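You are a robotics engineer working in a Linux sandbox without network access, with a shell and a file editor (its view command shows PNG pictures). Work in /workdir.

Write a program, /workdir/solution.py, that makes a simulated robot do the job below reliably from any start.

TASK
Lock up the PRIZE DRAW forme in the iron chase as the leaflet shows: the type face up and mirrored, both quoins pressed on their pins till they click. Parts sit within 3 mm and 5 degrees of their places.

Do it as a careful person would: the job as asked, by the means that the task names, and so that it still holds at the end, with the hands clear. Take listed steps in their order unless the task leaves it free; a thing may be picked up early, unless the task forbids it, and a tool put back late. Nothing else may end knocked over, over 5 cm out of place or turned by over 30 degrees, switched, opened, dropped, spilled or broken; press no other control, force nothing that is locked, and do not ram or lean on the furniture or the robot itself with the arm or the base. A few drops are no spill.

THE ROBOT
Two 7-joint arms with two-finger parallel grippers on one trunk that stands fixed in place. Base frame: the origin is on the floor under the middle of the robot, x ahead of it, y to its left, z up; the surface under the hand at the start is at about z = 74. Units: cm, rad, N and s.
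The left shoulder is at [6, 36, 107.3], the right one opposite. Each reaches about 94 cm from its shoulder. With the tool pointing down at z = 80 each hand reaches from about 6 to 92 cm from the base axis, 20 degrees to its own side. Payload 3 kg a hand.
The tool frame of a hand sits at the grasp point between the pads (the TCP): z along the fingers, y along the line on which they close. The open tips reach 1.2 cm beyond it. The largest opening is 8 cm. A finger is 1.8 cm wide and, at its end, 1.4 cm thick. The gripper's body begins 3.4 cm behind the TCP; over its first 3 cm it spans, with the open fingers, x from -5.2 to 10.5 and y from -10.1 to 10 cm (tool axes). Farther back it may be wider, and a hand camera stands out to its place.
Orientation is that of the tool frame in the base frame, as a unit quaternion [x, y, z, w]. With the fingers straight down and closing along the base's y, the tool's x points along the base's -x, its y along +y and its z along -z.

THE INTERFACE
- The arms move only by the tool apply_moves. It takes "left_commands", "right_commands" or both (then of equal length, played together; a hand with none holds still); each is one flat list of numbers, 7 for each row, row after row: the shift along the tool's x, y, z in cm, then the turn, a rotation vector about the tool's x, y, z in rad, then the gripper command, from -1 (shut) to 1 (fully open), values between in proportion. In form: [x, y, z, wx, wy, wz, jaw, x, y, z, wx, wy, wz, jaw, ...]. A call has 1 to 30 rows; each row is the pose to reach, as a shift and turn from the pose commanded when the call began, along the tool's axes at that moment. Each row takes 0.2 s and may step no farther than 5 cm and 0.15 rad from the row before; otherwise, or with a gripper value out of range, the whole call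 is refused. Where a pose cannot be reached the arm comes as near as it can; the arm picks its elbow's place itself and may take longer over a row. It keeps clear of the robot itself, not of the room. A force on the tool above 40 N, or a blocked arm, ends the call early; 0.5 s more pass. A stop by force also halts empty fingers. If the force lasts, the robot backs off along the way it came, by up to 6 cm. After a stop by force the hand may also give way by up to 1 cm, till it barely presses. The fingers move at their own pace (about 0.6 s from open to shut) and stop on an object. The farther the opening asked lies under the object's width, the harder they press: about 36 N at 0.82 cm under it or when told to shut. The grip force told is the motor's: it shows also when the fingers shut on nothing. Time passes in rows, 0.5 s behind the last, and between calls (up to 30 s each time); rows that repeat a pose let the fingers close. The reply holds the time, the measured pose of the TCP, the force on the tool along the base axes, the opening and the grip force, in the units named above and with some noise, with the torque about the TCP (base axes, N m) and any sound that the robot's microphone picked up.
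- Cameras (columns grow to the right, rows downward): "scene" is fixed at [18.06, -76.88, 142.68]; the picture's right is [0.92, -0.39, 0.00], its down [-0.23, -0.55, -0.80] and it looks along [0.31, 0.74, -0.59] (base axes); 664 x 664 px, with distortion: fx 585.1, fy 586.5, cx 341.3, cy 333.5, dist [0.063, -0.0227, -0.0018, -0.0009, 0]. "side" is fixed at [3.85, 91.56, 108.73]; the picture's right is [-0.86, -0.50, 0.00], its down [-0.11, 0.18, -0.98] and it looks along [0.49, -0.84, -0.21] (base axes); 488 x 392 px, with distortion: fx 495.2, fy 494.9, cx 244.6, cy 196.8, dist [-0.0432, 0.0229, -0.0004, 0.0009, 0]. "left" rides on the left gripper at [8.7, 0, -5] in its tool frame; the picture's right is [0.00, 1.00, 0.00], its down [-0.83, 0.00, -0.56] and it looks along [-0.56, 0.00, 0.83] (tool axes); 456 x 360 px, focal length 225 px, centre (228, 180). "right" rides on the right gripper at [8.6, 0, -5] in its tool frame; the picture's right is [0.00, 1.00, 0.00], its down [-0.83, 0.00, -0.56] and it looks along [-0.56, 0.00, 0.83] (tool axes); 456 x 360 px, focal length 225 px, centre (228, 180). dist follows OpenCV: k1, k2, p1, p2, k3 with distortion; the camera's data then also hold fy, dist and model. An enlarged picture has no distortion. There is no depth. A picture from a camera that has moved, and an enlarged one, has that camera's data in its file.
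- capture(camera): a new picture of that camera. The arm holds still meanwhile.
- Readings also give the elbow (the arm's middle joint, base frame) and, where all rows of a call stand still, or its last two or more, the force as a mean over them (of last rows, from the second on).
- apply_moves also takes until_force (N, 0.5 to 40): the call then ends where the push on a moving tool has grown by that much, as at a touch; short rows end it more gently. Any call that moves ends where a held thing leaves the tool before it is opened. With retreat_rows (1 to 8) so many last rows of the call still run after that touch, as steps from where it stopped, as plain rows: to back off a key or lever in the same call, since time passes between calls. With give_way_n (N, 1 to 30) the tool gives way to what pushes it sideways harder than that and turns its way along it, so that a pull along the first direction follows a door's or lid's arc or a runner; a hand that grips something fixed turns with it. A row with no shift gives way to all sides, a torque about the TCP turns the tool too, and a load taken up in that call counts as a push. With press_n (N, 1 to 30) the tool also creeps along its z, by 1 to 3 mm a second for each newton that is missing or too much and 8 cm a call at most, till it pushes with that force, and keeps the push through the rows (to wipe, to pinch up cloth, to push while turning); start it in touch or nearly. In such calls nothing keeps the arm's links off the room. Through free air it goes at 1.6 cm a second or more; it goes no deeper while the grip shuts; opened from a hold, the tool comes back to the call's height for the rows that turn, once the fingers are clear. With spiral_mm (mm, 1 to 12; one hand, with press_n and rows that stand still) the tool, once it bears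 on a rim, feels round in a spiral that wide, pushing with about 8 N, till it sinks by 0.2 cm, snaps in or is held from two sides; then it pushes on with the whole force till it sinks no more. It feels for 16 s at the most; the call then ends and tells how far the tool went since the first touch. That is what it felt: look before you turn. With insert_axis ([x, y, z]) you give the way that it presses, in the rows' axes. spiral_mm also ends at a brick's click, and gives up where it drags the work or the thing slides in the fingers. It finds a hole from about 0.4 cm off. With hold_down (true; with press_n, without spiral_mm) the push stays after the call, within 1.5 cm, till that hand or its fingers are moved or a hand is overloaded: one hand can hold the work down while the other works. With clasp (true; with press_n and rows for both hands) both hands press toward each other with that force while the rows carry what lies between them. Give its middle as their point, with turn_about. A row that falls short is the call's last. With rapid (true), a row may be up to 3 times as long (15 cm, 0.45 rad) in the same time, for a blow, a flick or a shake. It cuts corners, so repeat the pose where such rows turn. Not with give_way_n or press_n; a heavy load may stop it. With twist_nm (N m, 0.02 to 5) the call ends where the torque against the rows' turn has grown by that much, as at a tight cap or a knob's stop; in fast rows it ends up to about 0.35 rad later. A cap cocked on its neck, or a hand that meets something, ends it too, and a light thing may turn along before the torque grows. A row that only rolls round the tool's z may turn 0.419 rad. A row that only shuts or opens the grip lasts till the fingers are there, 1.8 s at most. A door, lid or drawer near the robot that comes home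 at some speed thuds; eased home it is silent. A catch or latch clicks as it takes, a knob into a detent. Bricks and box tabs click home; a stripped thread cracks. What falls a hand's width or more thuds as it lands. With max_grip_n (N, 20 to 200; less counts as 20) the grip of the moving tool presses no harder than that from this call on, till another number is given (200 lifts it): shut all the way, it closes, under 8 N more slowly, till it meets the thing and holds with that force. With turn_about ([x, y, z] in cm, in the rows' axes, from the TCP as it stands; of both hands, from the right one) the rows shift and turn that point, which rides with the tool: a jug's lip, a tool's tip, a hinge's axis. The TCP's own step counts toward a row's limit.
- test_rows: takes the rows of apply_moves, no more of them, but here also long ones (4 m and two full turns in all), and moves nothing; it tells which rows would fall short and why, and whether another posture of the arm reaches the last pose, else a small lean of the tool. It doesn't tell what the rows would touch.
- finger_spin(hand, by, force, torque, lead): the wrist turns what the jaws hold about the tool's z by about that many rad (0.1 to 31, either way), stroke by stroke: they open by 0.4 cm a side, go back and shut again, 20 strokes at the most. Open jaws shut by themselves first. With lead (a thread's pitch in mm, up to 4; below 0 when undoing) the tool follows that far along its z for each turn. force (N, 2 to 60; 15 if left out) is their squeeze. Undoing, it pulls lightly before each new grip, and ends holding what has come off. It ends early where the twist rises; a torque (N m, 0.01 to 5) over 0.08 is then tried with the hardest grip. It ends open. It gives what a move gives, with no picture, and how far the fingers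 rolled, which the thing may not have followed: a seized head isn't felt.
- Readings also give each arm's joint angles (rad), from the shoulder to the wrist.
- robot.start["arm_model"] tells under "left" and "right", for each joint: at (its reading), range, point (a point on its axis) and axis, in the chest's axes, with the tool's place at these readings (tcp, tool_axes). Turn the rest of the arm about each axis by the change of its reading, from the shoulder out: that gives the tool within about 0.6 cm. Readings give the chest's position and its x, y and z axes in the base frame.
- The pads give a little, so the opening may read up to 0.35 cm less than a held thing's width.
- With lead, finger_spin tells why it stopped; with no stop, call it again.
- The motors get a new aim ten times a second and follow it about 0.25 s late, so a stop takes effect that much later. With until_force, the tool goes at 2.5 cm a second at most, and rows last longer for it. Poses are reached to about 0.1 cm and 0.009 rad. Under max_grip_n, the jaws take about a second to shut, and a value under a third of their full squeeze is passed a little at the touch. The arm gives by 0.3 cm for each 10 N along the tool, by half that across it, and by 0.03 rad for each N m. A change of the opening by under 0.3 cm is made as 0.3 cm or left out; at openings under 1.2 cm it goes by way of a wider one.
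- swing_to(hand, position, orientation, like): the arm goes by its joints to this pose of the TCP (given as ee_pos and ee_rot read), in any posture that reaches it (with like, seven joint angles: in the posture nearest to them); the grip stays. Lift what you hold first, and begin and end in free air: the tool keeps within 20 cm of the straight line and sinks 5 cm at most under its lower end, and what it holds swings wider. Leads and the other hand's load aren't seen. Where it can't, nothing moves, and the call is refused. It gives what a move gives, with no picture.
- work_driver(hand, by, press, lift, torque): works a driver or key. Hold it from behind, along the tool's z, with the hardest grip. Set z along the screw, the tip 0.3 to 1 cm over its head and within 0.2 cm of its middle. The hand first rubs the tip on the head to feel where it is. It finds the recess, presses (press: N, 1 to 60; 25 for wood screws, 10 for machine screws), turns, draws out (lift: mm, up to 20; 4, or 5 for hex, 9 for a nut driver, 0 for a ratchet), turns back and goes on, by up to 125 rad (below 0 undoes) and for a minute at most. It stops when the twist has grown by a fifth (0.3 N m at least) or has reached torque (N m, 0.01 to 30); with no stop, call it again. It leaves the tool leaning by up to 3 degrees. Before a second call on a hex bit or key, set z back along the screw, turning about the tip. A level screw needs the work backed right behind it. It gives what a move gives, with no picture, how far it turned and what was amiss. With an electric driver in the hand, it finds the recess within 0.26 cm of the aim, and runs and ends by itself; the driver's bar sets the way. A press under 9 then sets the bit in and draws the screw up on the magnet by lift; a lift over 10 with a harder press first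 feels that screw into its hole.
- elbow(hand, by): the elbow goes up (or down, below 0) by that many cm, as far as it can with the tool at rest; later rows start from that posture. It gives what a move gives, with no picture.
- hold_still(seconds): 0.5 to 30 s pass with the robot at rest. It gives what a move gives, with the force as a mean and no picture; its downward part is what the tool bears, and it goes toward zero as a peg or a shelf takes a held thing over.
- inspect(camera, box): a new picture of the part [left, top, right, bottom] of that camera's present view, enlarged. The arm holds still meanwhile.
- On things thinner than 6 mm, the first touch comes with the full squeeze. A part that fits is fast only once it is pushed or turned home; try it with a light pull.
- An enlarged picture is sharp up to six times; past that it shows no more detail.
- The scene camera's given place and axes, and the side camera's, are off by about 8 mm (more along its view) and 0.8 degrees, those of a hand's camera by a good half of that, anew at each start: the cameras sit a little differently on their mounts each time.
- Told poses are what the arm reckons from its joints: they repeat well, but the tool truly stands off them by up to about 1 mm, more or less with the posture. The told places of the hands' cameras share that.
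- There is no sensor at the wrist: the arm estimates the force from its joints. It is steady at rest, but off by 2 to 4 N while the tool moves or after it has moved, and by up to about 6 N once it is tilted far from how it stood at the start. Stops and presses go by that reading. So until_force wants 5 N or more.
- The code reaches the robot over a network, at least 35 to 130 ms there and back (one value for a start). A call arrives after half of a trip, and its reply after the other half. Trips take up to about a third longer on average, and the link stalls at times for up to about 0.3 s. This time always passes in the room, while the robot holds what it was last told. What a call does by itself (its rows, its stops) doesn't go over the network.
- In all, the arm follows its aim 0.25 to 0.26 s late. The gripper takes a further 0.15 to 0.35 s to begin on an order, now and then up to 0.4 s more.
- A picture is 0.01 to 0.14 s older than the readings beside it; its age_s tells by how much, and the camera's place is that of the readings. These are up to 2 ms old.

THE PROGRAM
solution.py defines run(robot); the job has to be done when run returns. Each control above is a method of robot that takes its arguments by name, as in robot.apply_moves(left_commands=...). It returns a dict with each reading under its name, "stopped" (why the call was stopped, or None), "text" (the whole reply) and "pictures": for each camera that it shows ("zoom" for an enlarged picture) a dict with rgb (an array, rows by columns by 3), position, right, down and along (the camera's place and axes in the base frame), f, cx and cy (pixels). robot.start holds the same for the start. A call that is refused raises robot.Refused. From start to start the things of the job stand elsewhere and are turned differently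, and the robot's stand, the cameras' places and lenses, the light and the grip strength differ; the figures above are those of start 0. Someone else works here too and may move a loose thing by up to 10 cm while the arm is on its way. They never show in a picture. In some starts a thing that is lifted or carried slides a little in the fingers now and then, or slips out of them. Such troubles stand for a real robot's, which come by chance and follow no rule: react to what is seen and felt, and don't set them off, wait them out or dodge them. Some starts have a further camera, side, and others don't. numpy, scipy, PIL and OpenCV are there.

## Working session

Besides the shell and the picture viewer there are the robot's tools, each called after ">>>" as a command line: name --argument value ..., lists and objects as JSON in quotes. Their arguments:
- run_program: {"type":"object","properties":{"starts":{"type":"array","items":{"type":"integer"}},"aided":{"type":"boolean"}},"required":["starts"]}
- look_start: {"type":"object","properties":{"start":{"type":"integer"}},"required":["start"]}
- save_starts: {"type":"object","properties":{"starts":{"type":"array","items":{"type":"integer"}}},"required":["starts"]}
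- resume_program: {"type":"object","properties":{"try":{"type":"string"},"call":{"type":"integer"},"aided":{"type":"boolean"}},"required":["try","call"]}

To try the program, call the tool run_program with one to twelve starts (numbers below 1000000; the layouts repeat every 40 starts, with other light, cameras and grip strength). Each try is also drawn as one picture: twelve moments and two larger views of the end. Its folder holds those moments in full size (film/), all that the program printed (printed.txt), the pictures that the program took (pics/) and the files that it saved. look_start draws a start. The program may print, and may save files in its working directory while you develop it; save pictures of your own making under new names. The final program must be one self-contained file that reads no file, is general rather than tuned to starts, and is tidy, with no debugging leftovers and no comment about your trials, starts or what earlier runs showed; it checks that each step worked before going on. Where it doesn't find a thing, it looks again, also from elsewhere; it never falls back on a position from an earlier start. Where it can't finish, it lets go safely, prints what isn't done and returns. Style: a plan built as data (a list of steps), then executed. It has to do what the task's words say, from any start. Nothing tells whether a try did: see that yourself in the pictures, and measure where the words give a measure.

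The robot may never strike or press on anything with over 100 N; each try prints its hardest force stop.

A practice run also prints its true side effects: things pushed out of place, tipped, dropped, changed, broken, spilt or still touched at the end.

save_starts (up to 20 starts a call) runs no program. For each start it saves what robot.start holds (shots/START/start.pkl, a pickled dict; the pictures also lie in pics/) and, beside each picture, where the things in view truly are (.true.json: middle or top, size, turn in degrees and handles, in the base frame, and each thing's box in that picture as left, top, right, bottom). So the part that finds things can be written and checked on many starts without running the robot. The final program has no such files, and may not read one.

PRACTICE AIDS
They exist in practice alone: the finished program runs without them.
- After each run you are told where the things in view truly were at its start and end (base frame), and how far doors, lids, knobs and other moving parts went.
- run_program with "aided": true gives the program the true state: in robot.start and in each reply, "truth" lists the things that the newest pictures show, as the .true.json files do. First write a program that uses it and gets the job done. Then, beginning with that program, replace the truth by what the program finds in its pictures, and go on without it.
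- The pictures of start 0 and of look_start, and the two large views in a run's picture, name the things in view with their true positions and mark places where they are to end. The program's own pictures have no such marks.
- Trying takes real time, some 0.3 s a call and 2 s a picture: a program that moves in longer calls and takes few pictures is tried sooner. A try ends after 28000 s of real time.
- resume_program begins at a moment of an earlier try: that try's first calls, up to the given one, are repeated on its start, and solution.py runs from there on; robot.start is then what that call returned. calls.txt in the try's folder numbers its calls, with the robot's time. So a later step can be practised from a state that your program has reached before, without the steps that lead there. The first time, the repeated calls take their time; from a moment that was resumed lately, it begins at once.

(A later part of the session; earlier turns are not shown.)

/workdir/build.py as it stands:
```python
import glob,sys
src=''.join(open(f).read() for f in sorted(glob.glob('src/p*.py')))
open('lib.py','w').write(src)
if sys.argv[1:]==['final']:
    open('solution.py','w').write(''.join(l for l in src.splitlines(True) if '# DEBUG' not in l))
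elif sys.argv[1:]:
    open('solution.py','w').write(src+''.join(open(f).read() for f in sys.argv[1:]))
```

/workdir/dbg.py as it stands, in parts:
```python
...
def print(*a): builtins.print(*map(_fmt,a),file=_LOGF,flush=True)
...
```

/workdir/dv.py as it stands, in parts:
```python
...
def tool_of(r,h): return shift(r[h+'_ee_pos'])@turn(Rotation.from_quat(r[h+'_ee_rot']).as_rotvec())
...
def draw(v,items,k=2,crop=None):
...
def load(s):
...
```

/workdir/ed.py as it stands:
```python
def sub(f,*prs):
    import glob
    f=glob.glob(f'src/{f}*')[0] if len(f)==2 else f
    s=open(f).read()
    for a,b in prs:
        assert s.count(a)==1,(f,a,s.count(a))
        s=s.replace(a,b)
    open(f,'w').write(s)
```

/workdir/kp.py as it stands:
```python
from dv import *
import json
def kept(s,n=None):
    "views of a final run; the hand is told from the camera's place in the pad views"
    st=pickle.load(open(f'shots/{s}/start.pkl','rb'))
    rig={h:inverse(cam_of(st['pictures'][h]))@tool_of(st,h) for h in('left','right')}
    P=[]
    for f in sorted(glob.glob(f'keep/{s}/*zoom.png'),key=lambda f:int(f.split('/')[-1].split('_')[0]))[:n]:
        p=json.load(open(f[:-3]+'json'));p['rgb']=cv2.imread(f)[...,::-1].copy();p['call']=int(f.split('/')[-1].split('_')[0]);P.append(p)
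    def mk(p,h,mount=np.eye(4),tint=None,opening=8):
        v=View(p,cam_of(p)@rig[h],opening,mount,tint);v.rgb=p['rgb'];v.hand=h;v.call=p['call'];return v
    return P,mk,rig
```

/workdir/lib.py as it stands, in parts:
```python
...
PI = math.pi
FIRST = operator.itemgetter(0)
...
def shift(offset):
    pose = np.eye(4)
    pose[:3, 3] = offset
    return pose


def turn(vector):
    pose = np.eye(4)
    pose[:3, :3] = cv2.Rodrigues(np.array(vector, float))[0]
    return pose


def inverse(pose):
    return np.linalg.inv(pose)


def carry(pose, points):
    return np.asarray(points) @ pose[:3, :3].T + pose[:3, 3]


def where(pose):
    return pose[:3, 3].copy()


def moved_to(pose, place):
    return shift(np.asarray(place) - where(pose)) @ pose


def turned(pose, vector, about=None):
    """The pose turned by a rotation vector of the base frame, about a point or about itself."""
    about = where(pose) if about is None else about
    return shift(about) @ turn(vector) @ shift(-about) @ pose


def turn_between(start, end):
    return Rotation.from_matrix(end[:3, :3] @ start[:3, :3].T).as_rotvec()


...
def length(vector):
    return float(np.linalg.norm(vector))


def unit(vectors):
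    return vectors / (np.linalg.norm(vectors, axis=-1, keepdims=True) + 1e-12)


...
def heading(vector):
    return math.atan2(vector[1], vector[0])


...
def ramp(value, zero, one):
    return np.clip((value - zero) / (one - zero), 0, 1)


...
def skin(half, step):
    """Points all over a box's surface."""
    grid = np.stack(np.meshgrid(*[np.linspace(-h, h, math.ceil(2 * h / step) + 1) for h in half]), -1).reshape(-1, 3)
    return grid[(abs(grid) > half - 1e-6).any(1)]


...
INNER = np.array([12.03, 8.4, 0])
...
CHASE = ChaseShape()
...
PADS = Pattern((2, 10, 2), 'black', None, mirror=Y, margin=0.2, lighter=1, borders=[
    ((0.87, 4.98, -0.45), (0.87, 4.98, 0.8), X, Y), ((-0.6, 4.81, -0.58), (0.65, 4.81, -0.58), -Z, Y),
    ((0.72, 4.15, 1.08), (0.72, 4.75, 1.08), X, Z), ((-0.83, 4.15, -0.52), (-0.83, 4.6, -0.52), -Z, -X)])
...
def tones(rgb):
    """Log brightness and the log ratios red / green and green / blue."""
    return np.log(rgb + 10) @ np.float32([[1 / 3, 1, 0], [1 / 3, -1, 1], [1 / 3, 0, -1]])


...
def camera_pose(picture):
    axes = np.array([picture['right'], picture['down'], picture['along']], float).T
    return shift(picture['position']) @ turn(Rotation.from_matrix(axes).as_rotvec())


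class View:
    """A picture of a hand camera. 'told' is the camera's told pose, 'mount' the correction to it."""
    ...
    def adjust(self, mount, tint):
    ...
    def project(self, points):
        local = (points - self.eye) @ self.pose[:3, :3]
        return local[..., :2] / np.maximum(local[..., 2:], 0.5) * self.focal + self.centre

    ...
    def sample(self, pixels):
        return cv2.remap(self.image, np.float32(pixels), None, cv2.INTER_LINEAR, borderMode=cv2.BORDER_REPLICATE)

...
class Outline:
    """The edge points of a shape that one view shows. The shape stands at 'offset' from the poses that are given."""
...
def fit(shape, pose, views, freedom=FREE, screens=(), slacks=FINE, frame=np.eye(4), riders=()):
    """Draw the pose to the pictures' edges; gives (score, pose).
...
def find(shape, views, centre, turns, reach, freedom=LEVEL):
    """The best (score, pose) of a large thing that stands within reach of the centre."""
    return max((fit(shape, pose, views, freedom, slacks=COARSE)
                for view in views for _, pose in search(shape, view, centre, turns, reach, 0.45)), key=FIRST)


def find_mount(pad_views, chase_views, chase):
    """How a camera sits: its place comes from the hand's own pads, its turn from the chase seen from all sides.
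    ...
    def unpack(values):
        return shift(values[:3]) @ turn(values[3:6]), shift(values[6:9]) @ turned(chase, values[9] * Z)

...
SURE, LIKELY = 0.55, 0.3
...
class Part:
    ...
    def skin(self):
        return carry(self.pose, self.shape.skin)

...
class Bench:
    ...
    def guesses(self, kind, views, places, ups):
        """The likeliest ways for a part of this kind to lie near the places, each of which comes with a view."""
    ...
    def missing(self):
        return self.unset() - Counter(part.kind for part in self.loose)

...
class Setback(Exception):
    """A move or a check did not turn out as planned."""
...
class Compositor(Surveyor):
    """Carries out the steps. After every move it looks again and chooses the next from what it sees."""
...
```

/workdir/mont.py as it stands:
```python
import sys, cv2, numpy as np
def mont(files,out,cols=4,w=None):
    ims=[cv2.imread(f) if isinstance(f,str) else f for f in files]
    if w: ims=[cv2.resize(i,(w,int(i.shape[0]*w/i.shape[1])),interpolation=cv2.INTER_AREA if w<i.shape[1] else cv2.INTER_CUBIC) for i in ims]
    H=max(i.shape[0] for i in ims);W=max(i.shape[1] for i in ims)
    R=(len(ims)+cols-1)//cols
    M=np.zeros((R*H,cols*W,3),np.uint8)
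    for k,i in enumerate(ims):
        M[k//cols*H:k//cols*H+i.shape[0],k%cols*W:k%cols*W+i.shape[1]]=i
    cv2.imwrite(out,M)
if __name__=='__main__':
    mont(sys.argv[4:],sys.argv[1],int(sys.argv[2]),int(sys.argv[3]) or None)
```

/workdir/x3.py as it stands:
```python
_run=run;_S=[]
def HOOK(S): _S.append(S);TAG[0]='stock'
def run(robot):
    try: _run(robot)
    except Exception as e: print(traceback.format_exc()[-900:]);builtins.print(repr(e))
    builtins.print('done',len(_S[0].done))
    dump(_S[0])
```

```bash
cd /workdir && cat > t32.py <<'E'
from kp import *
import lib
def cal(s,verbose=True):
    P,mk,rig=kept(s,60)
    turns=[turn(Z*(a-PI/2)) for a in np.arange(-0.5,0.51,0.035)]
    sc,C=find(CHASE,[mk(P[0],'left')],np.array([57,6,75.6]),turns,16,(1,1,1,1e-4,1e-4,.3));print(s,'first',round(sc,2),where(C))
    pr=[i for i in range(1,25) if length(np.subtract(P[i]['position'],P[i+1]['position']))<.3 and P[i+1]['f']>240 and P[i]['f']<P[i+1]['f']+100]
    f0=P[pr[0]+1]['f'];G={'left':[i for i in pr if abs(P[i+1]['f']-f0)<2.5][:5]};G['right']=[i for i in pr if i not in G['left']]
    out={}
    for h in G:
        pv=[mk(P[i],h) for i in G[h]];cv=[mk(P[i+1],h) for i in G[h]]
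        m,C,ok=find_mount(pv,cv,C);print(' ',h,len(pv),ok,'mount',where(m),turn_between(np.eye(4),m),'chase',where(C),round(heading(C[:3,1]),4),'pads',np.round([fit(PADS,v.tool,[v],(1e-4,)*6)[0] for v in pv],2),'ch',np.round([fit(CHASE,C,[v],(1e-4,)*6)[0] for v in cv],2))
        floor=carry(C,0.6*skin(INNER+0.01,3));tint=np.median(tones(np.vstack([v.sample(v.project(floor)[None])[0] for v in cv])),0)[1:]
        out[h]=(m,tint,C,pv,cv)
    return P,mk,out
if __name__=='__main__':
    for s in (29,30,31,33,32): P,mk,out=cal(s)
    mont([draw(v,[(PADS,v.tool)],1) for h in out for v in out[h][3][:1]]+[draw(v,[(CHASE,out[h][2])],1) for h in out for v in out[h][4][:2]],'m32.png',3)
E
python t32.py
```

```text
29 first 0.84 [49.831  8.862 75.669]
  left 5 True mount [0.213 0.084 0.066] [ 0.    -0.003 -0.   ] chase [49.954  8.937 75.658] -0.0001 pads [0.94 1.   0.68 0.96 1.  ] ch [0.71 0.77 0.84 0.78 0.79]
  right 4 True mount [-0.51   0.506 -0.515] [0.007 0.    0.005] chase [50.027  8.901 75.716] 0.002 pads [0.99 0.65 0.99 0.98] ch [0.43 0.35 0.43 0.35]
30 first 0.75 [55.155  9.204 75.468]
  left 5 True mount [-0.326 -0.319 -0.25 ] [-0.005  0.003  0.001] chase [55.013  9.099 75.672] 0.005 pads [0.98 0.99 0.52 0.92 1.  ] ch [0.43 0.4  0.41 0.49 0.55]
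  right 4 True mount [ 0.28   0.345 -0.457] [ 0.005 -0.003  0.004] chase [54.988  8.961 75.631] -0.003 pads [0.98 0.9  1.   0.98] ch [0.57 0.51 0.47 0.61]
31 first 0.81 [60.078  4.092 75.511]
  left 5 True mount [-0.099 -0.39  -0.118] [-0.01   0.003 -0.004] chase [60.083  4.049 75.637] 0.0022 pads [0.98 0.98 0.8  0.92 0.98] ch [0.3  0.23 0.25 0.21 0.19]
  right 4 True mount [-0.184 -0.09  -0.249] [-0.001  0.01  -0.013] chase [60.076  3.998 75.667] -0.0026 pads [0.93 0.76 0.87 0.92] ch [0.53 0.51 0.51 0.44]
33 first 0.86 [59.368  4.218 75.919]
  left 5 True mount [-0.135  0.52   0.493] [-0.002 -0.007  0.003] chase [60.008  3.964 75.639] 0.0014 pads [0.99 1.   0.88 0.89 0.99] ch [0.48 0.52 0.54 0.54 0.47]
  right 4 True mount [ 0.22   0.099 -0.341] [-0.002 -0.    -0.003] chase [59.977  3.943 75.625] -0.0023 pads [1.   0.82 0.96 0.99] ch [0.72 0.75 0.78 0.82]
32 first 0.73 [50.588  4.486 74.06 ]
  left 5 True mount [-0.386  0.393 -1.587] [ 0.012 -0.003  0.003] chase [49.961  3.968 75.664] 0.0017 pads [0.98 0.97 0.97 0.99 0.93] ch [0.3  0.25 0.25 0.15 0.24]
  right 4 True mount [-0.417 -0.243 -0.241] [-0.002  0.007 -0.006] chase [50.     3.998 75.672] 0.0035 pads [0.93 0.94 0.9  1.  ] ch [0.58 0.53 0.64 0.57]
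```

View /workdir/m32.png

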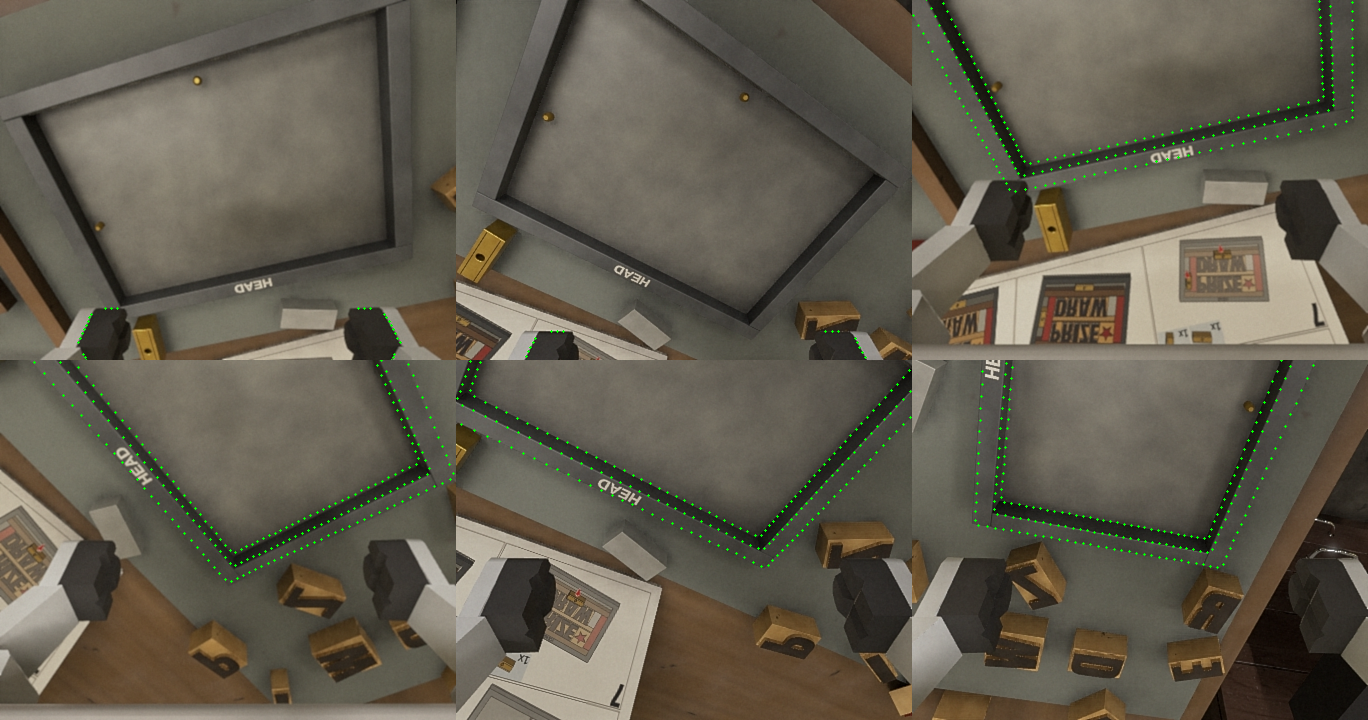

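```bash
cd /workdir && sed -i 's/pv=\[mk(P\[i\],h) for i in G\[h\]\];cv=\[mk(P\[i+1\],h) for i in G\[h\]\]/pv=[mk(P[i+1],h) for i in G[h]];cv=[mk(P[i],h) for i in G[h]]/' t32.py && python t32.py; python - <<'E'
from kp import *
P,mk,rig=kept(32,80)
mont([cv2.putText(P[i]['rgb'][...,::-1].copy(),str(i),(5,20),0,.7,(0,255,255),2) for i in (49,50,51,52,53,55)],'m32b.png',3)
E
```

```text
29 first 0.84 [49.831  8.862 75.669]
  left 5 True mount [0.191 0.07  0.107] [ 0.001 -0.001 -0.002] chase [49.954  8.945 75.598] 0.002 pads [0.96 0.94 0.75 0.79 0.88] ch [0.79 0.78 0.86 0.84 0.82]
  right 4 True mount [-0.522  0.5   -0.474] [0.008 0.001 0.004] chase [50.024  8.901 75.66 ] 0.0029 pads [0.95 0.77 0.66 0.95] ch [0.37 0.43 0.49 0.39]
30 first 0.75 [55.155  9.204 75.468]
  left 5 True mount [-0.329 -0.327 -0.208] [-0.005  0.003  0.   ] chase [55.011  9.111 75.618] 0.0041 pads [0.96 0.95 0.67 0.72 0.96] ch [0.62 0.38 0.59 0.59 0.69]
  right 4 True mount [ 0.289  0.345 -0.423] [ 0.007 -0.004  0.004] chase [54.985  8.925 75.561] -0.0031 pads [0.95 0.86 0.81 0.95] ch [0.35 0.48 0.52 0.57]
31 first 0.81 [60.078  4.092 75.511]
  left 5 True mount [-0.116 -0.399 -0.073] [-0.009  0.003 -0.005] chase [60.087  4.037 75.557] 0.0036 pads [0.95 0.95 0.75 0.73 0.95] ch [0.41 0.38 0.34 0.29 0.34]
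  right 4 True mount [-0.203 -0.103 -0.194] [-0.     0.011 -0.015] chase [60.075  3.984 75.602] -0.0005 pads [0.93 0.82 0.69 0.92] ch [0.47 0.54 0.46 0.5 ]
33 first 0.86 [59.368  4.218 75.919]
  left 5 True mount [-0.145  0.529  0.543] [-0.001 -0.007  0.004] chase [60.011  3.966 75.568] 0.0003 pads [0.99 0.99 0.76 0.69 0.87] ch [0.47 0.34 0.47 0.45 0.66]
  right 4 True mount [ 0.224  0.082 -0.3  ] [-0.002 -0.001 -0.003] chase [59.984  3.95  75.56 ] -0.003 pads [0.93 0.74 0.74 0.96] ch [0.67 0.76 0.78 0.8 ]
32 first 0.73 [50.588  4.486 74.06 ]
  left 5 True mount [-0.384  0.396 -1.561] [ 0.013 -0.003  0.003] chase [49.966  3.968 75.61 ] 0.0011 pads [0.97 0.95 0.79 0.75 0.81] ch [0.35 0.21 0.3  0.17 0.27]
  right 4 True mount [0.295 0.159 0.269] [ 0.013 -0.019  0.008] chase [50.058  4.018 75.4  ] -0.013 pads [0.67 0.52 0.99 0.38] ch [0.1  0.09 0.12 0.07]
```

View /workdir/m32b.png

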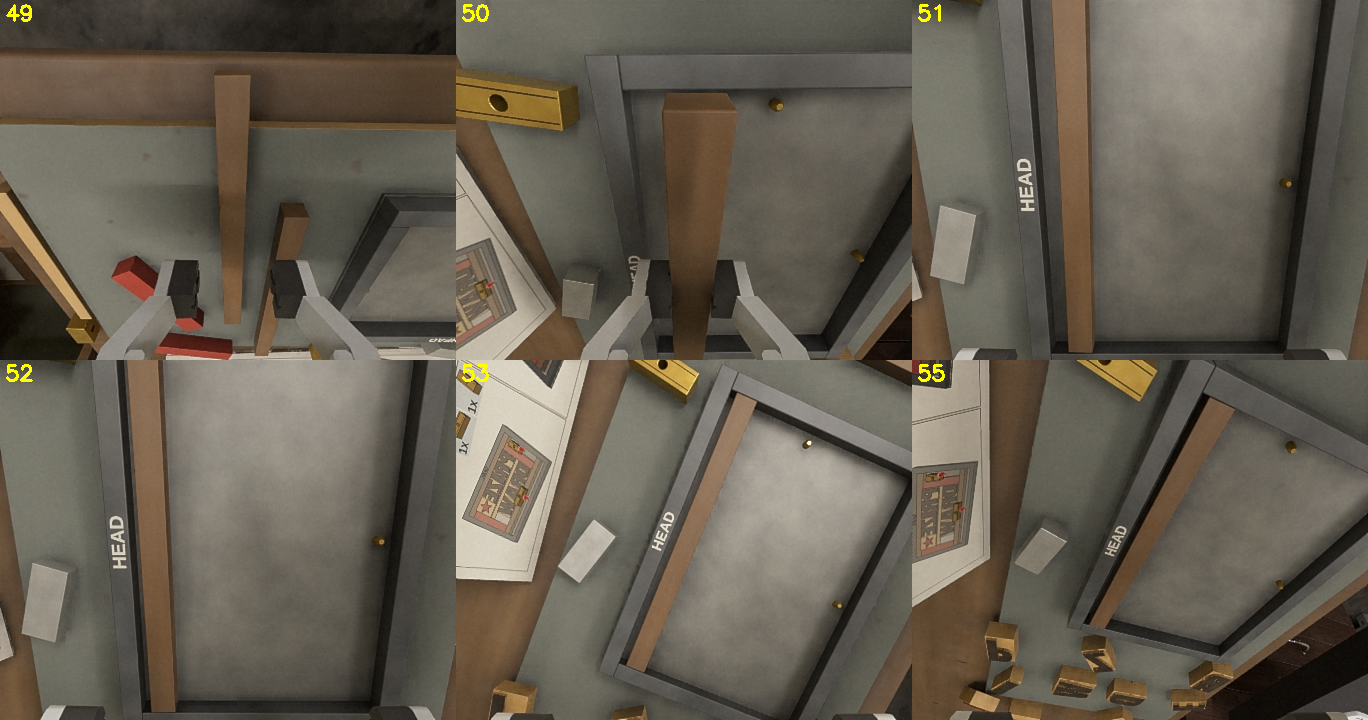

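```bash
cd /workdir && ls -la runs/*/*.pkl | awk '{print $5/1e6, $9}' | sed 's/runs\///' | awk '{printf "%s(%.0f) ", $2, $1}'; cat t_cal.py | head -30
```

```text
005_start0/D.pkl(20) 006_start0/D.pkl(5) 008_start0/D.pkl(6) 009_start1/D.pkl(9) 009_start10/D.pkl(9) 009_start11/D.pkl(9) 009_start12/D.pkl(9) 009_start13/D.pkl(9) 009_start14/D.pkl(9) 009_start15/D.pkl(9) 009_start16/D.pkl(9) 009_start3/D.pkl(9) 009_start5/D.pkl(9) 009_start7/D.pkl(9) 009_start9/D.pkl(9) 010_start12/R.pkl(7) 010_start14/R.pkl(40) 010_start16/R.pkl(7) 011_start16/R.pkl(0) 012_start13/R.pkl(18) 012_start18/R.pkl(19) 012_start2/R.pkl(18) 012_start4/R.pkl(18) 012_start6/R.pkl(26) 013_start13/R.pkl(23) 013_start2/R.pkl(28) 014_start0/R.pkl(17) 014_start13/R.pkl(20) 014_start15/R.pkl(17) 014_start2/R.pkl(19) 014_start4/R.pkl(17) from dv import *
def first(V):
    sc,T=search(CHASE,V[0],np.array([58,6,75.6]),[turn(Z*(a-PI/2)) for a in np.radians(np.arange(-20,21,2))],18,.4)[0]
    return fit(CHASE,T,V[:1],(1,1,1,1e-4,1e-4,.3),slacks=(.4,.3,.15,.08))[1]
def sight(sh,T,v):
    o=Outline(sh,T,v,());P,A,off,cl=o.match(T,.05)
    n=unit(np.cross(o.edges[:,3:6]@T[:3,:3].T,P+A*off[:,None]-v.eye))@v.pose[:3,:3]
    return (v,o.edges[:,:3],n,np.sqrt(cl*o.weights/o.weights.sum()*100),o.edges)
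def pads(v):
    f=v.fingers;v.fingers=[]
    sc,T=max((fit(PADS,shift(v.pose[:3,:3]@(np.array(d)*[.5,.5,1]))@v.tool,[v],(1,1,1,.005,.005,.005),slacks=(.3,.2,.1,.05)) for d in itertools.product((-1,0,1),repeat=3)),key=lambda x:x[0])
    s=sight(PADS,T,v);v.fingers=f
    return sc,T,s
OFF=[]
def calib(V,verbose=True):
    t=time.time();F=[];S=[]
    for h in('right','left'):
        vs=[v for v in V if v.hand==h and v.focal<230]
        if not vs: continue
        r=sorted([pads(v) for v in vs[:3]],key=lambda x:-x[0])
        sc,T,s=r[0];v=s[0];F+=[x[2] for x in r if length(where(inverse(x[2][0].tool)@x[1])-where(inverse(v.tool)@T))<.2];S.append(round(sc,2))
        m=inverse(v.told)@v.tool@inverse(T)@v.told
        for v in V:
            if v.hand==h: v.adjust(m,(0,.1))
    T=first(V);M=[]
    for v in V:
        if Outline(CHASE,T,v,()).share<.5: continue
        sc,Tv=fit(CHASE,T,[v],(1,1,1,.02,.02,.02),slacks=(.6,.4,.3,.2,.12,.06));S.append(round(sc,2))
        M.append(sight(CHASE,Tv,v))
    def un(x): return shift(x[:3])@turned(T,Z*x[3]),{h:shift(x[k:k+3])@turn(x[k+3:k+6]) for h,k in(('right',4),('left',10))}
```

```bash
cd /workdir && python - <<'E'
from ed import sub
sub('p2',("""def find_mount(pad_views, chase_views, chase):
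""","""def borne_out(shape, pose, view):
    outline = Outline(shape, pose, view)
    return outline.score(pose, 0.11) if len(outline.edges) > 5 else 0.0


def guess_mount(views):
    \"\"\"The correction to a camera's told pose under which the hand's own pads fit all of these views best.\"\"\"
    seats = []
    for view, start in itertools.product(views, itertools.product((-0.6, 0, 0.6), (-0.6, 0, 0.6), (-1.2, 0, 1.2))):
        view.fingers = []
        _, pose = fit(PADS, shift(view.pose[:3, :3] @ start) @ view.tool, [view], (1, 1, 1, 0.005, 0.005, 0.005))
        seats.append(inverse(view.pose) @ pose)
    seat = max(seats, key=lambda seat: sum(borne_out(PADS, view.pose @ seat, view) for view in views))
    return inverse(views[0].told) @ views[0].tool @ inverse(seat)


def find_mount(pad_views, chase_views, chase):
"""),
("""    guesses = []
    for view, start in itertools.product(pad_views, itertools.product((-0.5, 0, 0.5), (-0.5, 0, 0.5), (-1, 0, 1))):
        view.fingers = []
        score, pose = fit(PADS, shift(view.pose[:3, :3] @ start) @ view.tool, [view], (1, 1, 1, 0.005, 0.005, 0.005))
        guesses.append((score, inverse(view.told) @ view.tool @ inverse(pose) @ view.pose))
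    mount, sightings = max(guesses, key=FIRST)[1], []
""","""    mount, sightings = guess_mount(pad_views), []
"""),
("""    agree = np.median(abs(result.fun)) < 0.8 and""","""    print('   misfit', np.median(abs(result.fun)))  # DEBUG
    agree = np.median(abs(result.fun)) < 0.8 and"""))
E
python build.py; sed -i 's/fit(PADS,v.tool,\[v\],(1e-4,)\*6)\[0\]/borne_out(PADS,v.tool,v)/; s/fit(CHASE,C,\[v\],(1e-4,)\*6)\[0\]/borne_out(CHASE,C,v)/; s/m,C,ok=find_mount(pv,cv,C);/m,C,ok=find_mount(pv,cv,C);[v.adjust(m,None) for v in pv+cv];/' t32.py; time python t32.py
```

```text
29 first 0.84 [49.831  8.862 75.669]
   misfit 0.1918131569721595
  left 5 True mount [0.191 0.07  0.107] [ 0.001 -0.001 -0.002] chase [49.954  8.945 75.598] 0.0021 pads [0.98 0.99 0.81 0.82 0.92] ch [0.88 0.84 0.91 0.9  0.87]
   misfit 0.18285203857718102
  right 4 True mount [-0.522  0.501 -0.474] [0.008 0.001 0.004] chase [50.024  8.901 75.66 ] 0.0029 pads [0.99 0.84 0.67 0.99] ch [0.82 0.87 0.91 0.87]
30 first 0.75 [55.155  9.204 75.468]
   misfit 0.19832927706988102
  left 5 True mount [-0.329 -0.327 -0.208] [-0.005  0.003  0.   ] chase [55.011  9.111 75.618] 0.0042 pads [0.99 0.98 0.7  0.76 0.99] ch [0.85 0.71 0.87 0.88 0.85]
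   misfit 0.24828253068157835
  right 4 True mount [ 0.289  0.345 -0.423] [ 0.007 -0.004  0.004] chase [54.985  8.925 75.561] -0.0031 pads [0.99 0.87 0.84 0.99] ch [0.84 0.87 0.89 0.89]
31 first 0.81 [60.078  4.092 75.511]
   misfit 0.19842624544942566
  left 5 True mount [-0.116 -0.399 -0.073] [-0.009  0.003 -0.005] chase [60.087  4.037 75.557] 0.0036 pads [0.99 0.99 0.78 0.76 0.98] ch [0.88 0.83 0.89 0.9  0.87]
   misfit 0.25074579938834063
  right 4 True mount [-0.203 -0.103 -0.194] [-0.     0.011 -0.015] chase [60.075  3.984 75.602] -0.0005 pads [0.99 0.94 0.73 0.99] ch [0.83 0.88 0.88 0.88]
33 first 0.86 [59.368  4.218 75.919]
   misfit 0.24535249368619816
  left 5 True mount [-0.138  0.526  0.539] [-0.001 -0.007  0.004] chase [60.011  3.966 75.572] 0.0 pads [0.98 0.98 0.82 0.79 0.86] ch [0.88 0.81 0.9  0.91 0.88]
   misfit 0.22428098947207076
  right 4 True mount [ 0.224  0.082 -0.3  ] [-0.002 -0.001 -0.003] chase [59.984  3.95  75.56 ] -0.003 pads [0.98 0.78 0.79 0.99] ch [0.83 0.86 0.89 0.88]
32 first 0.73 [50.588  4.486 74.06 ]
   misfit 0.185933141387693
  left 5 True mount [-0.384  0.396 -1.561] [ 0.013 -0.003  0.003] chase [49.966  3.968 75.61 ] 0.0011 pads [0.99 0.98 0.81 0.77 0.84] ch [0.86 0.82 0.88 0.87 0.88]
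   misfit 0.2042391082102597
  right 4 True mount [-0.374 -0.242 -0.212] [-0.001  0.005 -0.003] chase [49.979  3.981 75.619] 0.0003 pads [0.98 0.81 0.72 0.99] ch [0.84 0.86 0.9  0.86]
real	0m13.360s
user	0m13.012s
sys	0m0.210s
```

```bash
cd /workdir && python - <<'E'
from ed import sub
sub('p2',("""    result = least_squares(misfit, np.r_[where(mount), np.zeros(7)], loss='soft_l1', x_scale='jac')
    print('   misfit', np.median(abs(result.fun)))  # DEBUG
    agree = np.median(abs(result.fun)) < 0.8 and sum(view in chase_views for view, _, _ in sightings) > 1
    return *unpack(result.x), agree
""","""    mount, chase = unpack(least_squares(misfit, np.r_[where(mount), np.zeros(7)], loss='soft_l1', x_scale='jac').x)
    for view in pad_views + chase_views:
        view.adjust(mount, None)
    return min(np.mean([borne_out(PADS, view.tool, view) for view in pad_views]),
               np.mean([borne_out(CHASE, chase, view) for view in chase_views])), mount, chase
"""),
("""    Gives the correction to its told pose, the chase's pose and whether the views agree.
""","""    Gives a score for how well the views agree, the correction to the camera's told pose, and the chase's pose.
"""))
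sub('p5',("""        point = where(self.bench.chase) + nearer * unit(inward)
""","""        point, rounds = where(self.bench.chase) + nearer * unit(inward), []
"""),
("""                mount, chase, agree = find_mount(*map(list, zip(*pairs)), self.bench.chase)
                if agree:
                    floor = carry(chase, 0.6 * skin(INNER + 0.01, 3))
                    colours = np.vstack([view.sample(view.project(floor)[None])[0] for _, view in pairs])
                    hand.mount, hand.tint, self.bench.chase = mount, np.median(tones(colours), 0)[1:], chase
                    return
        raise Setback(f'the {hand.name} camera gives no steady view of the chase')
""","""                score, mount, chase = find_mount(*map(list, zip(*pairs)), self.bench.chase)
                print('   mount', hand.name, len(pairs), score, where(mount), where(chase))  # DEBUG
                floor = carry(chase, 0.6 * skin(INNER + 0.01, 3))
                colours = np.vstack([view.sample(view.project(floor)[None])[0] for _, view in pairs])
                rounds += [(score, mount, chase, np.median(tones(colours), 0)[1:])] if score > LIKELY else []
                if score > CERTAIN:
                    break
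        if not rounds:
            raise Setback(f'the {hand.name} camera gives no steady view of the chase')
        _, hand.mount, self.bench.chase, hand.tint = max(rounds, key=FIRST)
"""))
sub('p3',("SURE, LIKELY = 0.55, 0.3","CERTAIN, SURE, LIKELY = 0.7, 0.55, 0.3"),("if all(part.credit < 0.7 for part in found)","if all(part.credit < CERTAIN for part in found)"),("ramp(score, LIKELY, 0.7)","ramp(score, LIKELY, CERTAIN)"))
E
python build.py; sed -i 's/m,C,ok=find_mount/ok,m,C=find_mount/' t32.py; python - <<'E'
from t32 import *
P,mk,out=cal(32)
m,t,C,pv,cv=out['right']
bad=shift([.295,.159,.269])@turn([.013,-.019,.008]);Cb=moved_to(turned(C,-.013*Z),[50.058,4.018,75.4])
for v in pv+cv: v.adjust(bad,None)
print([borne_out(PADS,v.tool,v) for v in pv],[borne_out(CHASE,Cb,v) for v in cv])
E
cat > x7.py <<'E'
def carry_out(self,plan):
    B=self.bench
    builtins.print(*[l.split()[3] for l in open('log.txt') if 'mount' in l],'missing',dict(B.missing()))
    self.withdraw=lambda:None
Compositor.carry_out=carry_out
E
python build.py dbg.py x3.py && python smoke.py 2>&1 | tail -n 1; cat t_det2.py; cat st.py
```

```text
32 first 0.73 [50.588  4.486 74.06 ]
  left 5 0.8606639181127598 mount [-0.384  0.396 -1.561] [ 0.013 -0.003  0.003] chase [49.966  3.968 75.61 ] 0.0011 pads [0.99 0.98 0.81 0.77 0.84] ch [0.86 0.82 0.88 0.87 0.88]
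  right 4 0.8629461608893165 mount [-0.374 -0.242 -0.212] [-0.001  0.005 -0.003] chase [49.979  3.981 75.619] 0.0003 pads [0.98 0.81 0.72 0.99] ch [0.84 0.86 0.9  0.86]
[0.3254723912862677, 0.32855582299787145, 0.3374020543676742, 0.40780222751987094] [0.5059302743816956, 0.288366005297316, 0.5368270412270892, 0.6861729604620994]
done 18
from dv import *
from t_det import report
import io,contextlib
def one(path):
    if path in('010_start12','010_start16'): return ''
    with contextlib.redirect_stdout(io.StringIO()): V,B,R=rec(path,path<'012')
    s=int(path.split('start')[1])
    if 'snap' in R and '0' in R['snap']: B=bench_of(R['snap']['0'])
    B.loose=[];B.stone[2,3]=B.chase[2,3]-.4
    V=[v for v in V if v.tag=='stock'];k=max(i for i in range(1,24) if length(V[i].eye-V[i-1].eye)<.3 and V[i].focal>1.3*V[0].focal)
    t=time.time();found=B.discover(V[k+1:k+16],B.places())
    sus=[]
    for p in found:
        if B.missing() and B.has_room_for(p) and p.score>.1 and all(length(where(p.pose)-where(q.pose))>2.5 for q in sus): sus.append(p)
    return report(s%40,B,found)+f' {time.time()-t:.0f}s {dict(B.missing())} '+' '.join(f'{p.kind}{p.score:.2f}@{p.pose[0,3]:.0f},{p.pose[1,3]:.0f}' for p in sus[:6])
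if __name__=='__main__':
    from multiprocessing import Pool
    cv2.setNumThreads(1)
    for r in Pool(2).imap(one,[f.split('/')[1] for a in sys.argv[1:] for f in sorted(glob.glob(f'runs/{a}*/R.pkl'))]): print(r,flush=True)
import json,glob,pickle,numpy as np
def truth(s):
    T={}
    for f in glob.glob(f'shots/{s}/pics/*.true.json'):
        for t in json.load(open(f))['things']: T[(t['name'],tuple(t['centre']))]=t
    return list(T.values())
if __name__=='__main__':
    sz={}
    P=[]
    for s in range(20):
        T=truth(s); st=pickle.load(open(f'shots/{s}/start.pkl','rb'))
        print(s,len(T),st['left_ee_pos'],st['right_ee_pos'],[ (c,p['rgb'].shape[:2],round(p['f'])) for c,p in st['pictures'].items()], st['chest position'])
        for h in('left','right'): print('    ',h,np.round(st['pictures'][h]['position']-st[h+'_ee_pos'],2),st['pictures'][h]['along'],st[h+'_ee_rot'],end='')
        print('\n    tilted',[(t['name'][:9],t['centre'],t['tilt']) for t in T if t['tilt']], set(t['foot_top_z'][0] for t in T))
        for t in T: sz.setdefault(t['name'],set()).add(tuple(t['size'])); P.append((t['name'],*t['centre']))
    for n in sz:
        a=np.array([p[1:] for p in P if p[0]==n]); print(n,sz[n],a.min(0),a.max(0))
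```

>>> save_starts --starts '[200,201,202,203,204,205,206,207,208,209,210,211,212,213,214,215,216,217,218,219]'

```text
shots/200: start.pkl, pics/000_scene.true.json, pics/000_right.true.json, pics/000_left.true.json, pics/000_side.true.json
shots/201: start.pkl, pics/000_scene.true.json, pics/000_right.true.json, pics/000_left.true.json, pics/000_side.true.json
shots/202: start.pkl, pics/000_scene.true.json, pics/000_right.true.json, pics/000_left.true.json, pics/000_side.true.json
shots/203: start.pkl, pics/000_scene.true.json, pics/000_right.true.json, pics/000_left.true.json, pics/000_side.true.json
shots/204: start.pkl, pics/000_scene.true.json, pics/000_right.true.json, pics/000_left.true.json, pics/000_side.true.json
shots/205: start.pkl, pics/000_scene.true.json, pics/000_right.true.json, pics/000_left.true.json, pics/000_side.true.json
shots/206: start.pkl, pics/000_scene.true.json, pics/000_right.true.json, pics/000_left.true.json, pics/000_side.true.json
shots/207: start.pkl, pics/000_scene.true.json, pics/000_right.true.json, pics/000_left.true.json, pics/000_side.true.json
shots/208: start.pkl, pics/000_scene.true.json, pics/000_right.true.json, pics/000_left.true.json, pics/000_side.true.json
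shots/209: start.pkl, pics/000_scene.true.json, pics/000_right.true.json, pics/000_left.true.json, pics/000_side.true.json
shots/210: start.pkl, pics/000_scene.true.json, pics/000_right.true.json, pics/000_left.true.json, pics/000_side.true.json
shots/211: start.pkl, pics/000_scene.true.json, pics/000_right.true.json, pics/000_left.true.json, pics/000_side.true.json
shots/212: start.pkl, pics/000_scene.true.json, pics/000_right.true.json, pics/000_left.true.json, pics/000_side.true.json
shots/213: start.pkl, pics/000_scene.true.json, pics/000_right.true.json, pics/000_left.true.json, pics/000_side.true.json
shots/214: start.pkl, pics/000_scene.true.json, pics/000_right.true.json, pics/000_left.true.json, pics/000_side.true.json
shots/215: start.pkl, pics/000_scene.true.json, pics/000_right.true.json, pics/000_left.true.json, pics/000_side.true.json
shots/216: start.pkl, pics/000_scene.true.json, pics/000_right.true.json, pics/000_left.true.json, pics/000_side.true.json
shots/217: start.pkl, pics/000_scene.true.json, pics/000_right.true.json, pics/000_left.true.json, pics/000_side.true.json
shots/218: start.pkl, pics/000_scene.true.json, pics/000_right.true.json, pics/000_left.true.json, pics/000_side.true.json
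shots/219: start.pkl, pics/000_scene.true.json, pics/000_right.true.json, pics/000_left.true.json, pics/000_side.true.json
```

>>> save_starts --starts '[220,221,222,223,224,225,226,227,228,229,230,231,232,233,260,261,262,263,264,265]'

```text
shots/220: start.pkl, pics/000_scene.true.json, pics/000_right.true.json, pics/000_left.true.json, pics/000_side.true.json
shots/221: start.pkl, pics/000_scene.true.json, pics/000_right.true.json, pics/000_left.true.json, pics/000_side.true.json
shots/222: start.pkl, pics/000_scene.true.json, pics/000_right.true.json, pics/000_left.true.json, pics/000_side.true.json
shots/223: start.pkl, pics/000_scene.true.json, pics/000_right.true.json, pics/000_left.true.json, pics/000_side.true.json
shots/224: start.pkl, pics/000_scene.true.json, pics/000_right.true.json, pics/000_left.true.json, pics/000_side.true.json
shots/225: start.pkl, pics/000_scene.true.json, pics/000_right.true.json, pics/000_left.true.json, pics/000_side.true.json
shots/226: start.pkl, pics/000_scene.true.json, pics/000_right.true.json, pics/000_left.true.json, pics/000_side.true.json
shots/227: start.pkl, pics/000_scene.true.json, pics/000_right.true.json, pics/000_left.true.json, pics/000_side.true.json
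shots/228: start.pkl, pics/000_scene.true.json, pics/000_right.true.json, pics/000_left.true.json, pics/000_side.true.json
shots/229: start.pkl, pics/000_scene.true.json, pics/000_right.true.json, pics/000_left.true.json, pics/000_side.true.json
shots/230: start.pkl, pics/000_scene.true.json, pics/000_right.true.json, pics/000_left.true.json, pics/000_side.true.json
shots/231: start.pkl, pics/000_scene.true.json, pics/000_right.true.json, pics/000_left.true.json, pics/000_side.true.json
shots/232: start.pkl, pics/000_scene.true.json, pics/000_right.true.json, pics/000_left.true.json, pics/000_side.true.json
shots/233: start.pkl, pics/000_scene.true.json, pics/000_right.true.json, pics/000_left.true.json, pics/000_side.true.json
shots/260: start.pkl, pics/000_scene.true.json, pics/000_right.true.json, pics/000_left.true.json, pics/000_side.true.json
shots/261: start.pkl, pics/000_scene.true.json, pics/000_right.true.json, pics/000_left.true.json, pics/000_side.true.json
shots/262: start.pkl, pics/000_scene.true.json, pics/000_right.true.json, pics/000_left.true.json, pics/000_side.true.json
shots/263: start.pkl, pics/000_scene.true.json, pics/000_right.true.json, pics/000_left.true.json, pics/000_side.true.json
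shots/264: start.pkl, pics/000_scene.true.json, pics/000_right.true.json, pics/000_left.true.json, pics/000_side.true.json
shots/265: start.pkl, pics/000_scene.true.json, pics/000_right.true.json, pics/000_left.true.json, pics/000_side.true.json
```

>>> save_starts --starts '[266,267,268,269,270,271,272,273,300,301,302,303,304,305,306,307,308,309,310,311]'

```text
shots/266: start.pkl, pics/000_scene.true.json, pics/000_right.true.json, pics/000_left.true.json, pics/000_side.true.json
shots/267: start.pkl, pics/000_scene.true.json, pics/000_right.true.json, pics/000_left.true.json, pics/000_side.true.json
shots/268: start.pkl, pics/000_scene.true.json, pics/000_right.true.json, pics/000_left.true.json, pics/000_side.true.json
shots/269: start.pkl, pics/000_scene.true.json, pics/000_right.true.json, pics/000_left.true.json, pics/000_side.true.json
shots/270: start.pkl, pics/000_scene.true.json, pics/000_right.true.json, pics/000_left.true.json, pics/000_side.true.json
shots/271: start.pkl, pics/000_scene.true.json, pics/000_right.true.json, pics/000_left.true.json, pics/000_side.true.json
shots/272: start.pkl, pics/000_scene.true.json, pics/000_right.true.json, pics/000_left.true.json, pics/000_side.true.json
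shots/273: start.pkl, pics/000_scene.true.json, pics/000_right.true.json, pics/000_left.true.json, pics/000_side.true.json
shots/300: start.pkl, pics/000_scene.true.json, pics/000_right.true.json, pics/000_left.true.json, pics/000_side.true.json
shots/301: start.pkl, pics/000_scene.true.json, pics/000_right.true.json, pics/000_left.true.json, pics/000_side.true.json
shots/302: start.pkl, pics/000_scene.true.json, pics/000_right.true.json, pics/000_left.true.json, pics/000_side.true.json
shots/303: start.pkl, pics/000_scene.true.json, pics/000_right.true.json, pics/000_left.true.json, pics/000_side.true.json
shots/304: start.pkl, pics/000_scene.true.json, pics/000_right.true.json, pics/000_left.true.json, pics/000_side.true.json
shots/305: start.pkl, pics/000_scene.true.json, pics/000_right.true.json, pics/000_left.true.json, pics/000_side.true.json
shots/306: start.pkl, pics/000_scene.true.json, pics/000_right.true.json, pics/000_left.true.json, pics/000_side.true.json
shots/307: start.pkl, pics/000_scene.true.json, pics/000_right.true.json, pics/000_left.true.json, pics/000_side.true.json
shots/308: start.pkl, pics/000_scene.true.json, pics/000_right.true.json, pics/000_left.true.json, pics/000_side.true.json
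shots/309: start.pkl, pics/000_scene.true.json, pics/000_right.true.json, pics/000_left.true.json, pics/000_side.true.json
shots/310: start.pkl, pics/000_scene.true.json, pics/000_right.true.json, pics/000_left.true.json, pics/000_side.true.json
shots/311: start.pkl, pics/000_scene.true.json, pics/000_right.true.json, pics/000_left.true.json, pics/000_side.true.json
```

>>> save_starts --starts '[312,313,337,338,339,340,341,342,343,344,345,346,347,348,349,350,351,352,353,328]'

```text
shots/312: start.pkl, pics/000_scene.true.json, pics/000_right.true.json, pics/000_left.true.json, pics/000_side.true.json
shots/313: start.pkl, pics/000_scene.true.json, pics/000_right.true.json, pics/000_left.true.json, pics/000_side.true.json
shots/337: start.pkl, pics/000_scene.true.json, pics/000_right.true.json, pics/000_left.true.json, pics/000_side.true.json
shots/338: start.pkl, pics/000_scene.true.json, pics/000_right.true.json, pics/000_left.true.json, pics/000_side.true.json
shots/339: start.pkl, pics/000_scene.true.json, pics/000_right.true.json, pics/000_left.true.json, pics/000_side.true.json
shots/340: start.pkl, pics/000_scene.true.json, pics/000_right.true.json, pics/000_left.true.json, pics/000_side.true.json
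shots/341: start.pkl, pics/000_scene.true.json, pics/000_right.true.json, pics/000_left.true.json, pics/000_side.true.json
shots/342: start.pkl, pics/000_scene.true.json, pics/000_right.true.json, pics/000_left.true.json, pics/000_side.true.json
shots/343: start.pkl, pics/000_scene.true.json, pics/000_right.true.json, pics/000_left.true.json, pics/000_side.true.json
shots/344: start.pkl, pics/000_scene.true.json, pics/000_right.true.json, pics/000_left.true.json, pics/000_side.true.json
shots/345: start.pkl, pics/000_scene.true.json, pics/000_right.true.json, pics/000_left.true.json, pics/000_side.true.json
shots/346: start.pkl, pics/000_scene.true.json, pics/000_right.true.json, pics/000_left.true.json, pics/000_side.true.json
shots/347: start.pkl, pics/000_scene.true.json, pics/000_right.true.json, pics/000_left.true.json, pics/000_side.true.json
shots/348: start.pkl, pics/000_scene.true.json, pics/000_right.true.json, pics/000_left.true.json, pics/000_side.true.json
shots/349: start.pkl, pics/000_scene.true.json, pics/000_right.true.json, pics/000_left.true.json, pics/000_side.true.json
shots/350: start.pkl, pics/000_scene.true.json, pics/000_right.true.json, pics/000_left.true.json, pics/000_side.true.json
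shots/351: start.pkl, pics/000_scene.true.json, pics/000_right.true.json, pics/000_left.true.json, pics/000_side.true.json
shots/352: start.pkl, pics/000_scene.true.json, pics/000_right.true.json, pics/000_left.true.json, pics/000_side.true.json
shots/353: start.pkl, pics/000_scene.true.json, pics/000_right.true.json, pics/000_left.true.json, pics/000_side.true.json
shots/328: start.pkl, pics/000_scene.true.json, pics/000_right.true.json, pics/000_left.true.json, pics/000_side.true.json
```

```bash
cd /workdir && cat > t_scr.py <<'E'
from dv import *
def one(s):
    st=pickle.load(open(f'shots/{s}/start.pkl','rb'));o=[]
    for h in('left','right'):
        p=st['pictures'][h];v=View(p,tool_of(st,h),8,np.eye(4),None)
        m=guess_mount([v]);v.adjust(m,None)
        pts=carry(v.tool,[(1.0,sd*5.6,z) for sd in(-1,1) for z in(-1.2,-1.5,-1.8)])
        t=np.median(tones(v.sample(v.project(pts)[None])[0]),0)
        g=p['rgb'].astype(np.float32).mean(2)
        noise=np.mean(np.minimum(abs(g-cv2.medianBlur(g,3)),4))
        gr=lambda a:np.percentile(np.hypot(*np.gradient(a)),99.5)
        o.append([s,h=='right',borne_out(PADS,v.tool,v),*where(m),*t,np.median(g),noise,gr(g)/gr(cv2.GaussianBlur(g,(0,0),1.5)),p['f'],*where(inverse(v.tool)@v.pose),*st['chest position']])
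    return o
if __name__=='__main__':
    from multiprocessing import Pool
    S=sorted(int(d.split('/')[1]) for d in glob.glob('shots/*'))
    A=np.array(sum(Pool(2).map(one,S),[]));np.save('scr.npy',A)
    for k,n in enumerate('pads mx my mz light red yellow med noise sharp f cx cy cz chx chy chz'.split(),2):
        o=A[np.argsort(A[:,k])];old=A[A[:,0]<100,k]
        print(n,'old %.2f..%.2f'%(old.min(),old.max()),'| lo',*['%d%s %.2f'%(r[0],'lr'[int(r[1])],r[k]) for r in o[:3]],'| hi',*['%d%s %.2f'%(r[0],'lr'[int(r[1])],r[k]) for r in o[-3:]])
E
python t_scr.py
```

```text
pads old 0.81..0.99 | lo 6r 0.81 233r 0.84 30r 0.87 | hi 201r 0.99 216l 0.99 205l 1.00
mx old -0.71..0.78 | lo 207l -0.84 213r -0.72 8l -0.71 | hi 14l 0.68 229r 0.75 18l 0.78
my old -0.32..0.94 | lo 215l -0.55 222r -0.53 270r -0.47 | hi 300l 0.83 265l 0.84 19l 0.94
mz old -1.53..1.14 | lo 230l -1.58 32l -1.53 7r -1.51 | hi 260r 1.07 17r 1.14 305l 1.16
light old 4.62..5.41 | lo 11l 4.62 311r 4.66 311l 4.66 | hi 217l 5.36 328r 5.37 3l 5.41
red old -0.00..0.14 | lo 340r -0.10 261l -0.05 338r -0.05 | hi 221l 0.10 13l 0.14 3r 0.14
yellow old 0.03..0.19 | lo 338r 0.00 340r 0.01 300r 0.01 | hi 264l 0.16 7r 0.17 13l 0.19
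med old 68.00..127.00 | lo 5l 68.00 349l 71.33 206l 72.67 | hi 229r 123.00 3r 127.00 232r 131.67
noise old 0.52..1.58 | lo 204l 0.52 11r 0.52 265r 0.54 | hi 338l 1.51 0l 1.58 340l 1.61
sharp old 1.70..2.96 | lo 216l 1.66 205l 1.67 217r 1.69 | hi 219l 2.97 345l 3.10 340l 3.11
f old 224.80..224.80 | lo 0l 224.80 0r 224.80 1l 224.80 | hi 352r 224.80 353l 224.80 353r 224.80
cx old 7.94..9.50 | lo 346l 7.78 223r 7.84 304l 7.85 | hi 233l 9.56 311l 9.58 313r 9.60
cy old -0.58..0.91 | lo 351r -0.76 213r -0.75 207l -0.73 | hi 229r 0.74 14l 0.82 18l 0.91
cz old -6.11..-4.09 | lo 7r -6.11 267l -6.05 32l -6.02 | hi 227l -4.07 307l -4.06 305l -4.03
chx old -0.02..0.03 | lo 233l -0.03 233r -0.03 0l -0.02 | hi 328r 0.03 348l 0.03 348r 0.03
chy old -0.02..0.02 | lo 200r -0.03 200l -0.03 0l -0.02 | hi 205l 0.02 223r 0.02 223l 0.02
chz old 107.28..107.31 | lo 2r 107.28 2l 107.28 18l 107.28 | hi 229l 107.32 215r 107.33 215l 107.33
```

```bash
cd /workdir && python build.py dbg.py x3.py && grep -c INJECT solution.py
```

```text
0
```

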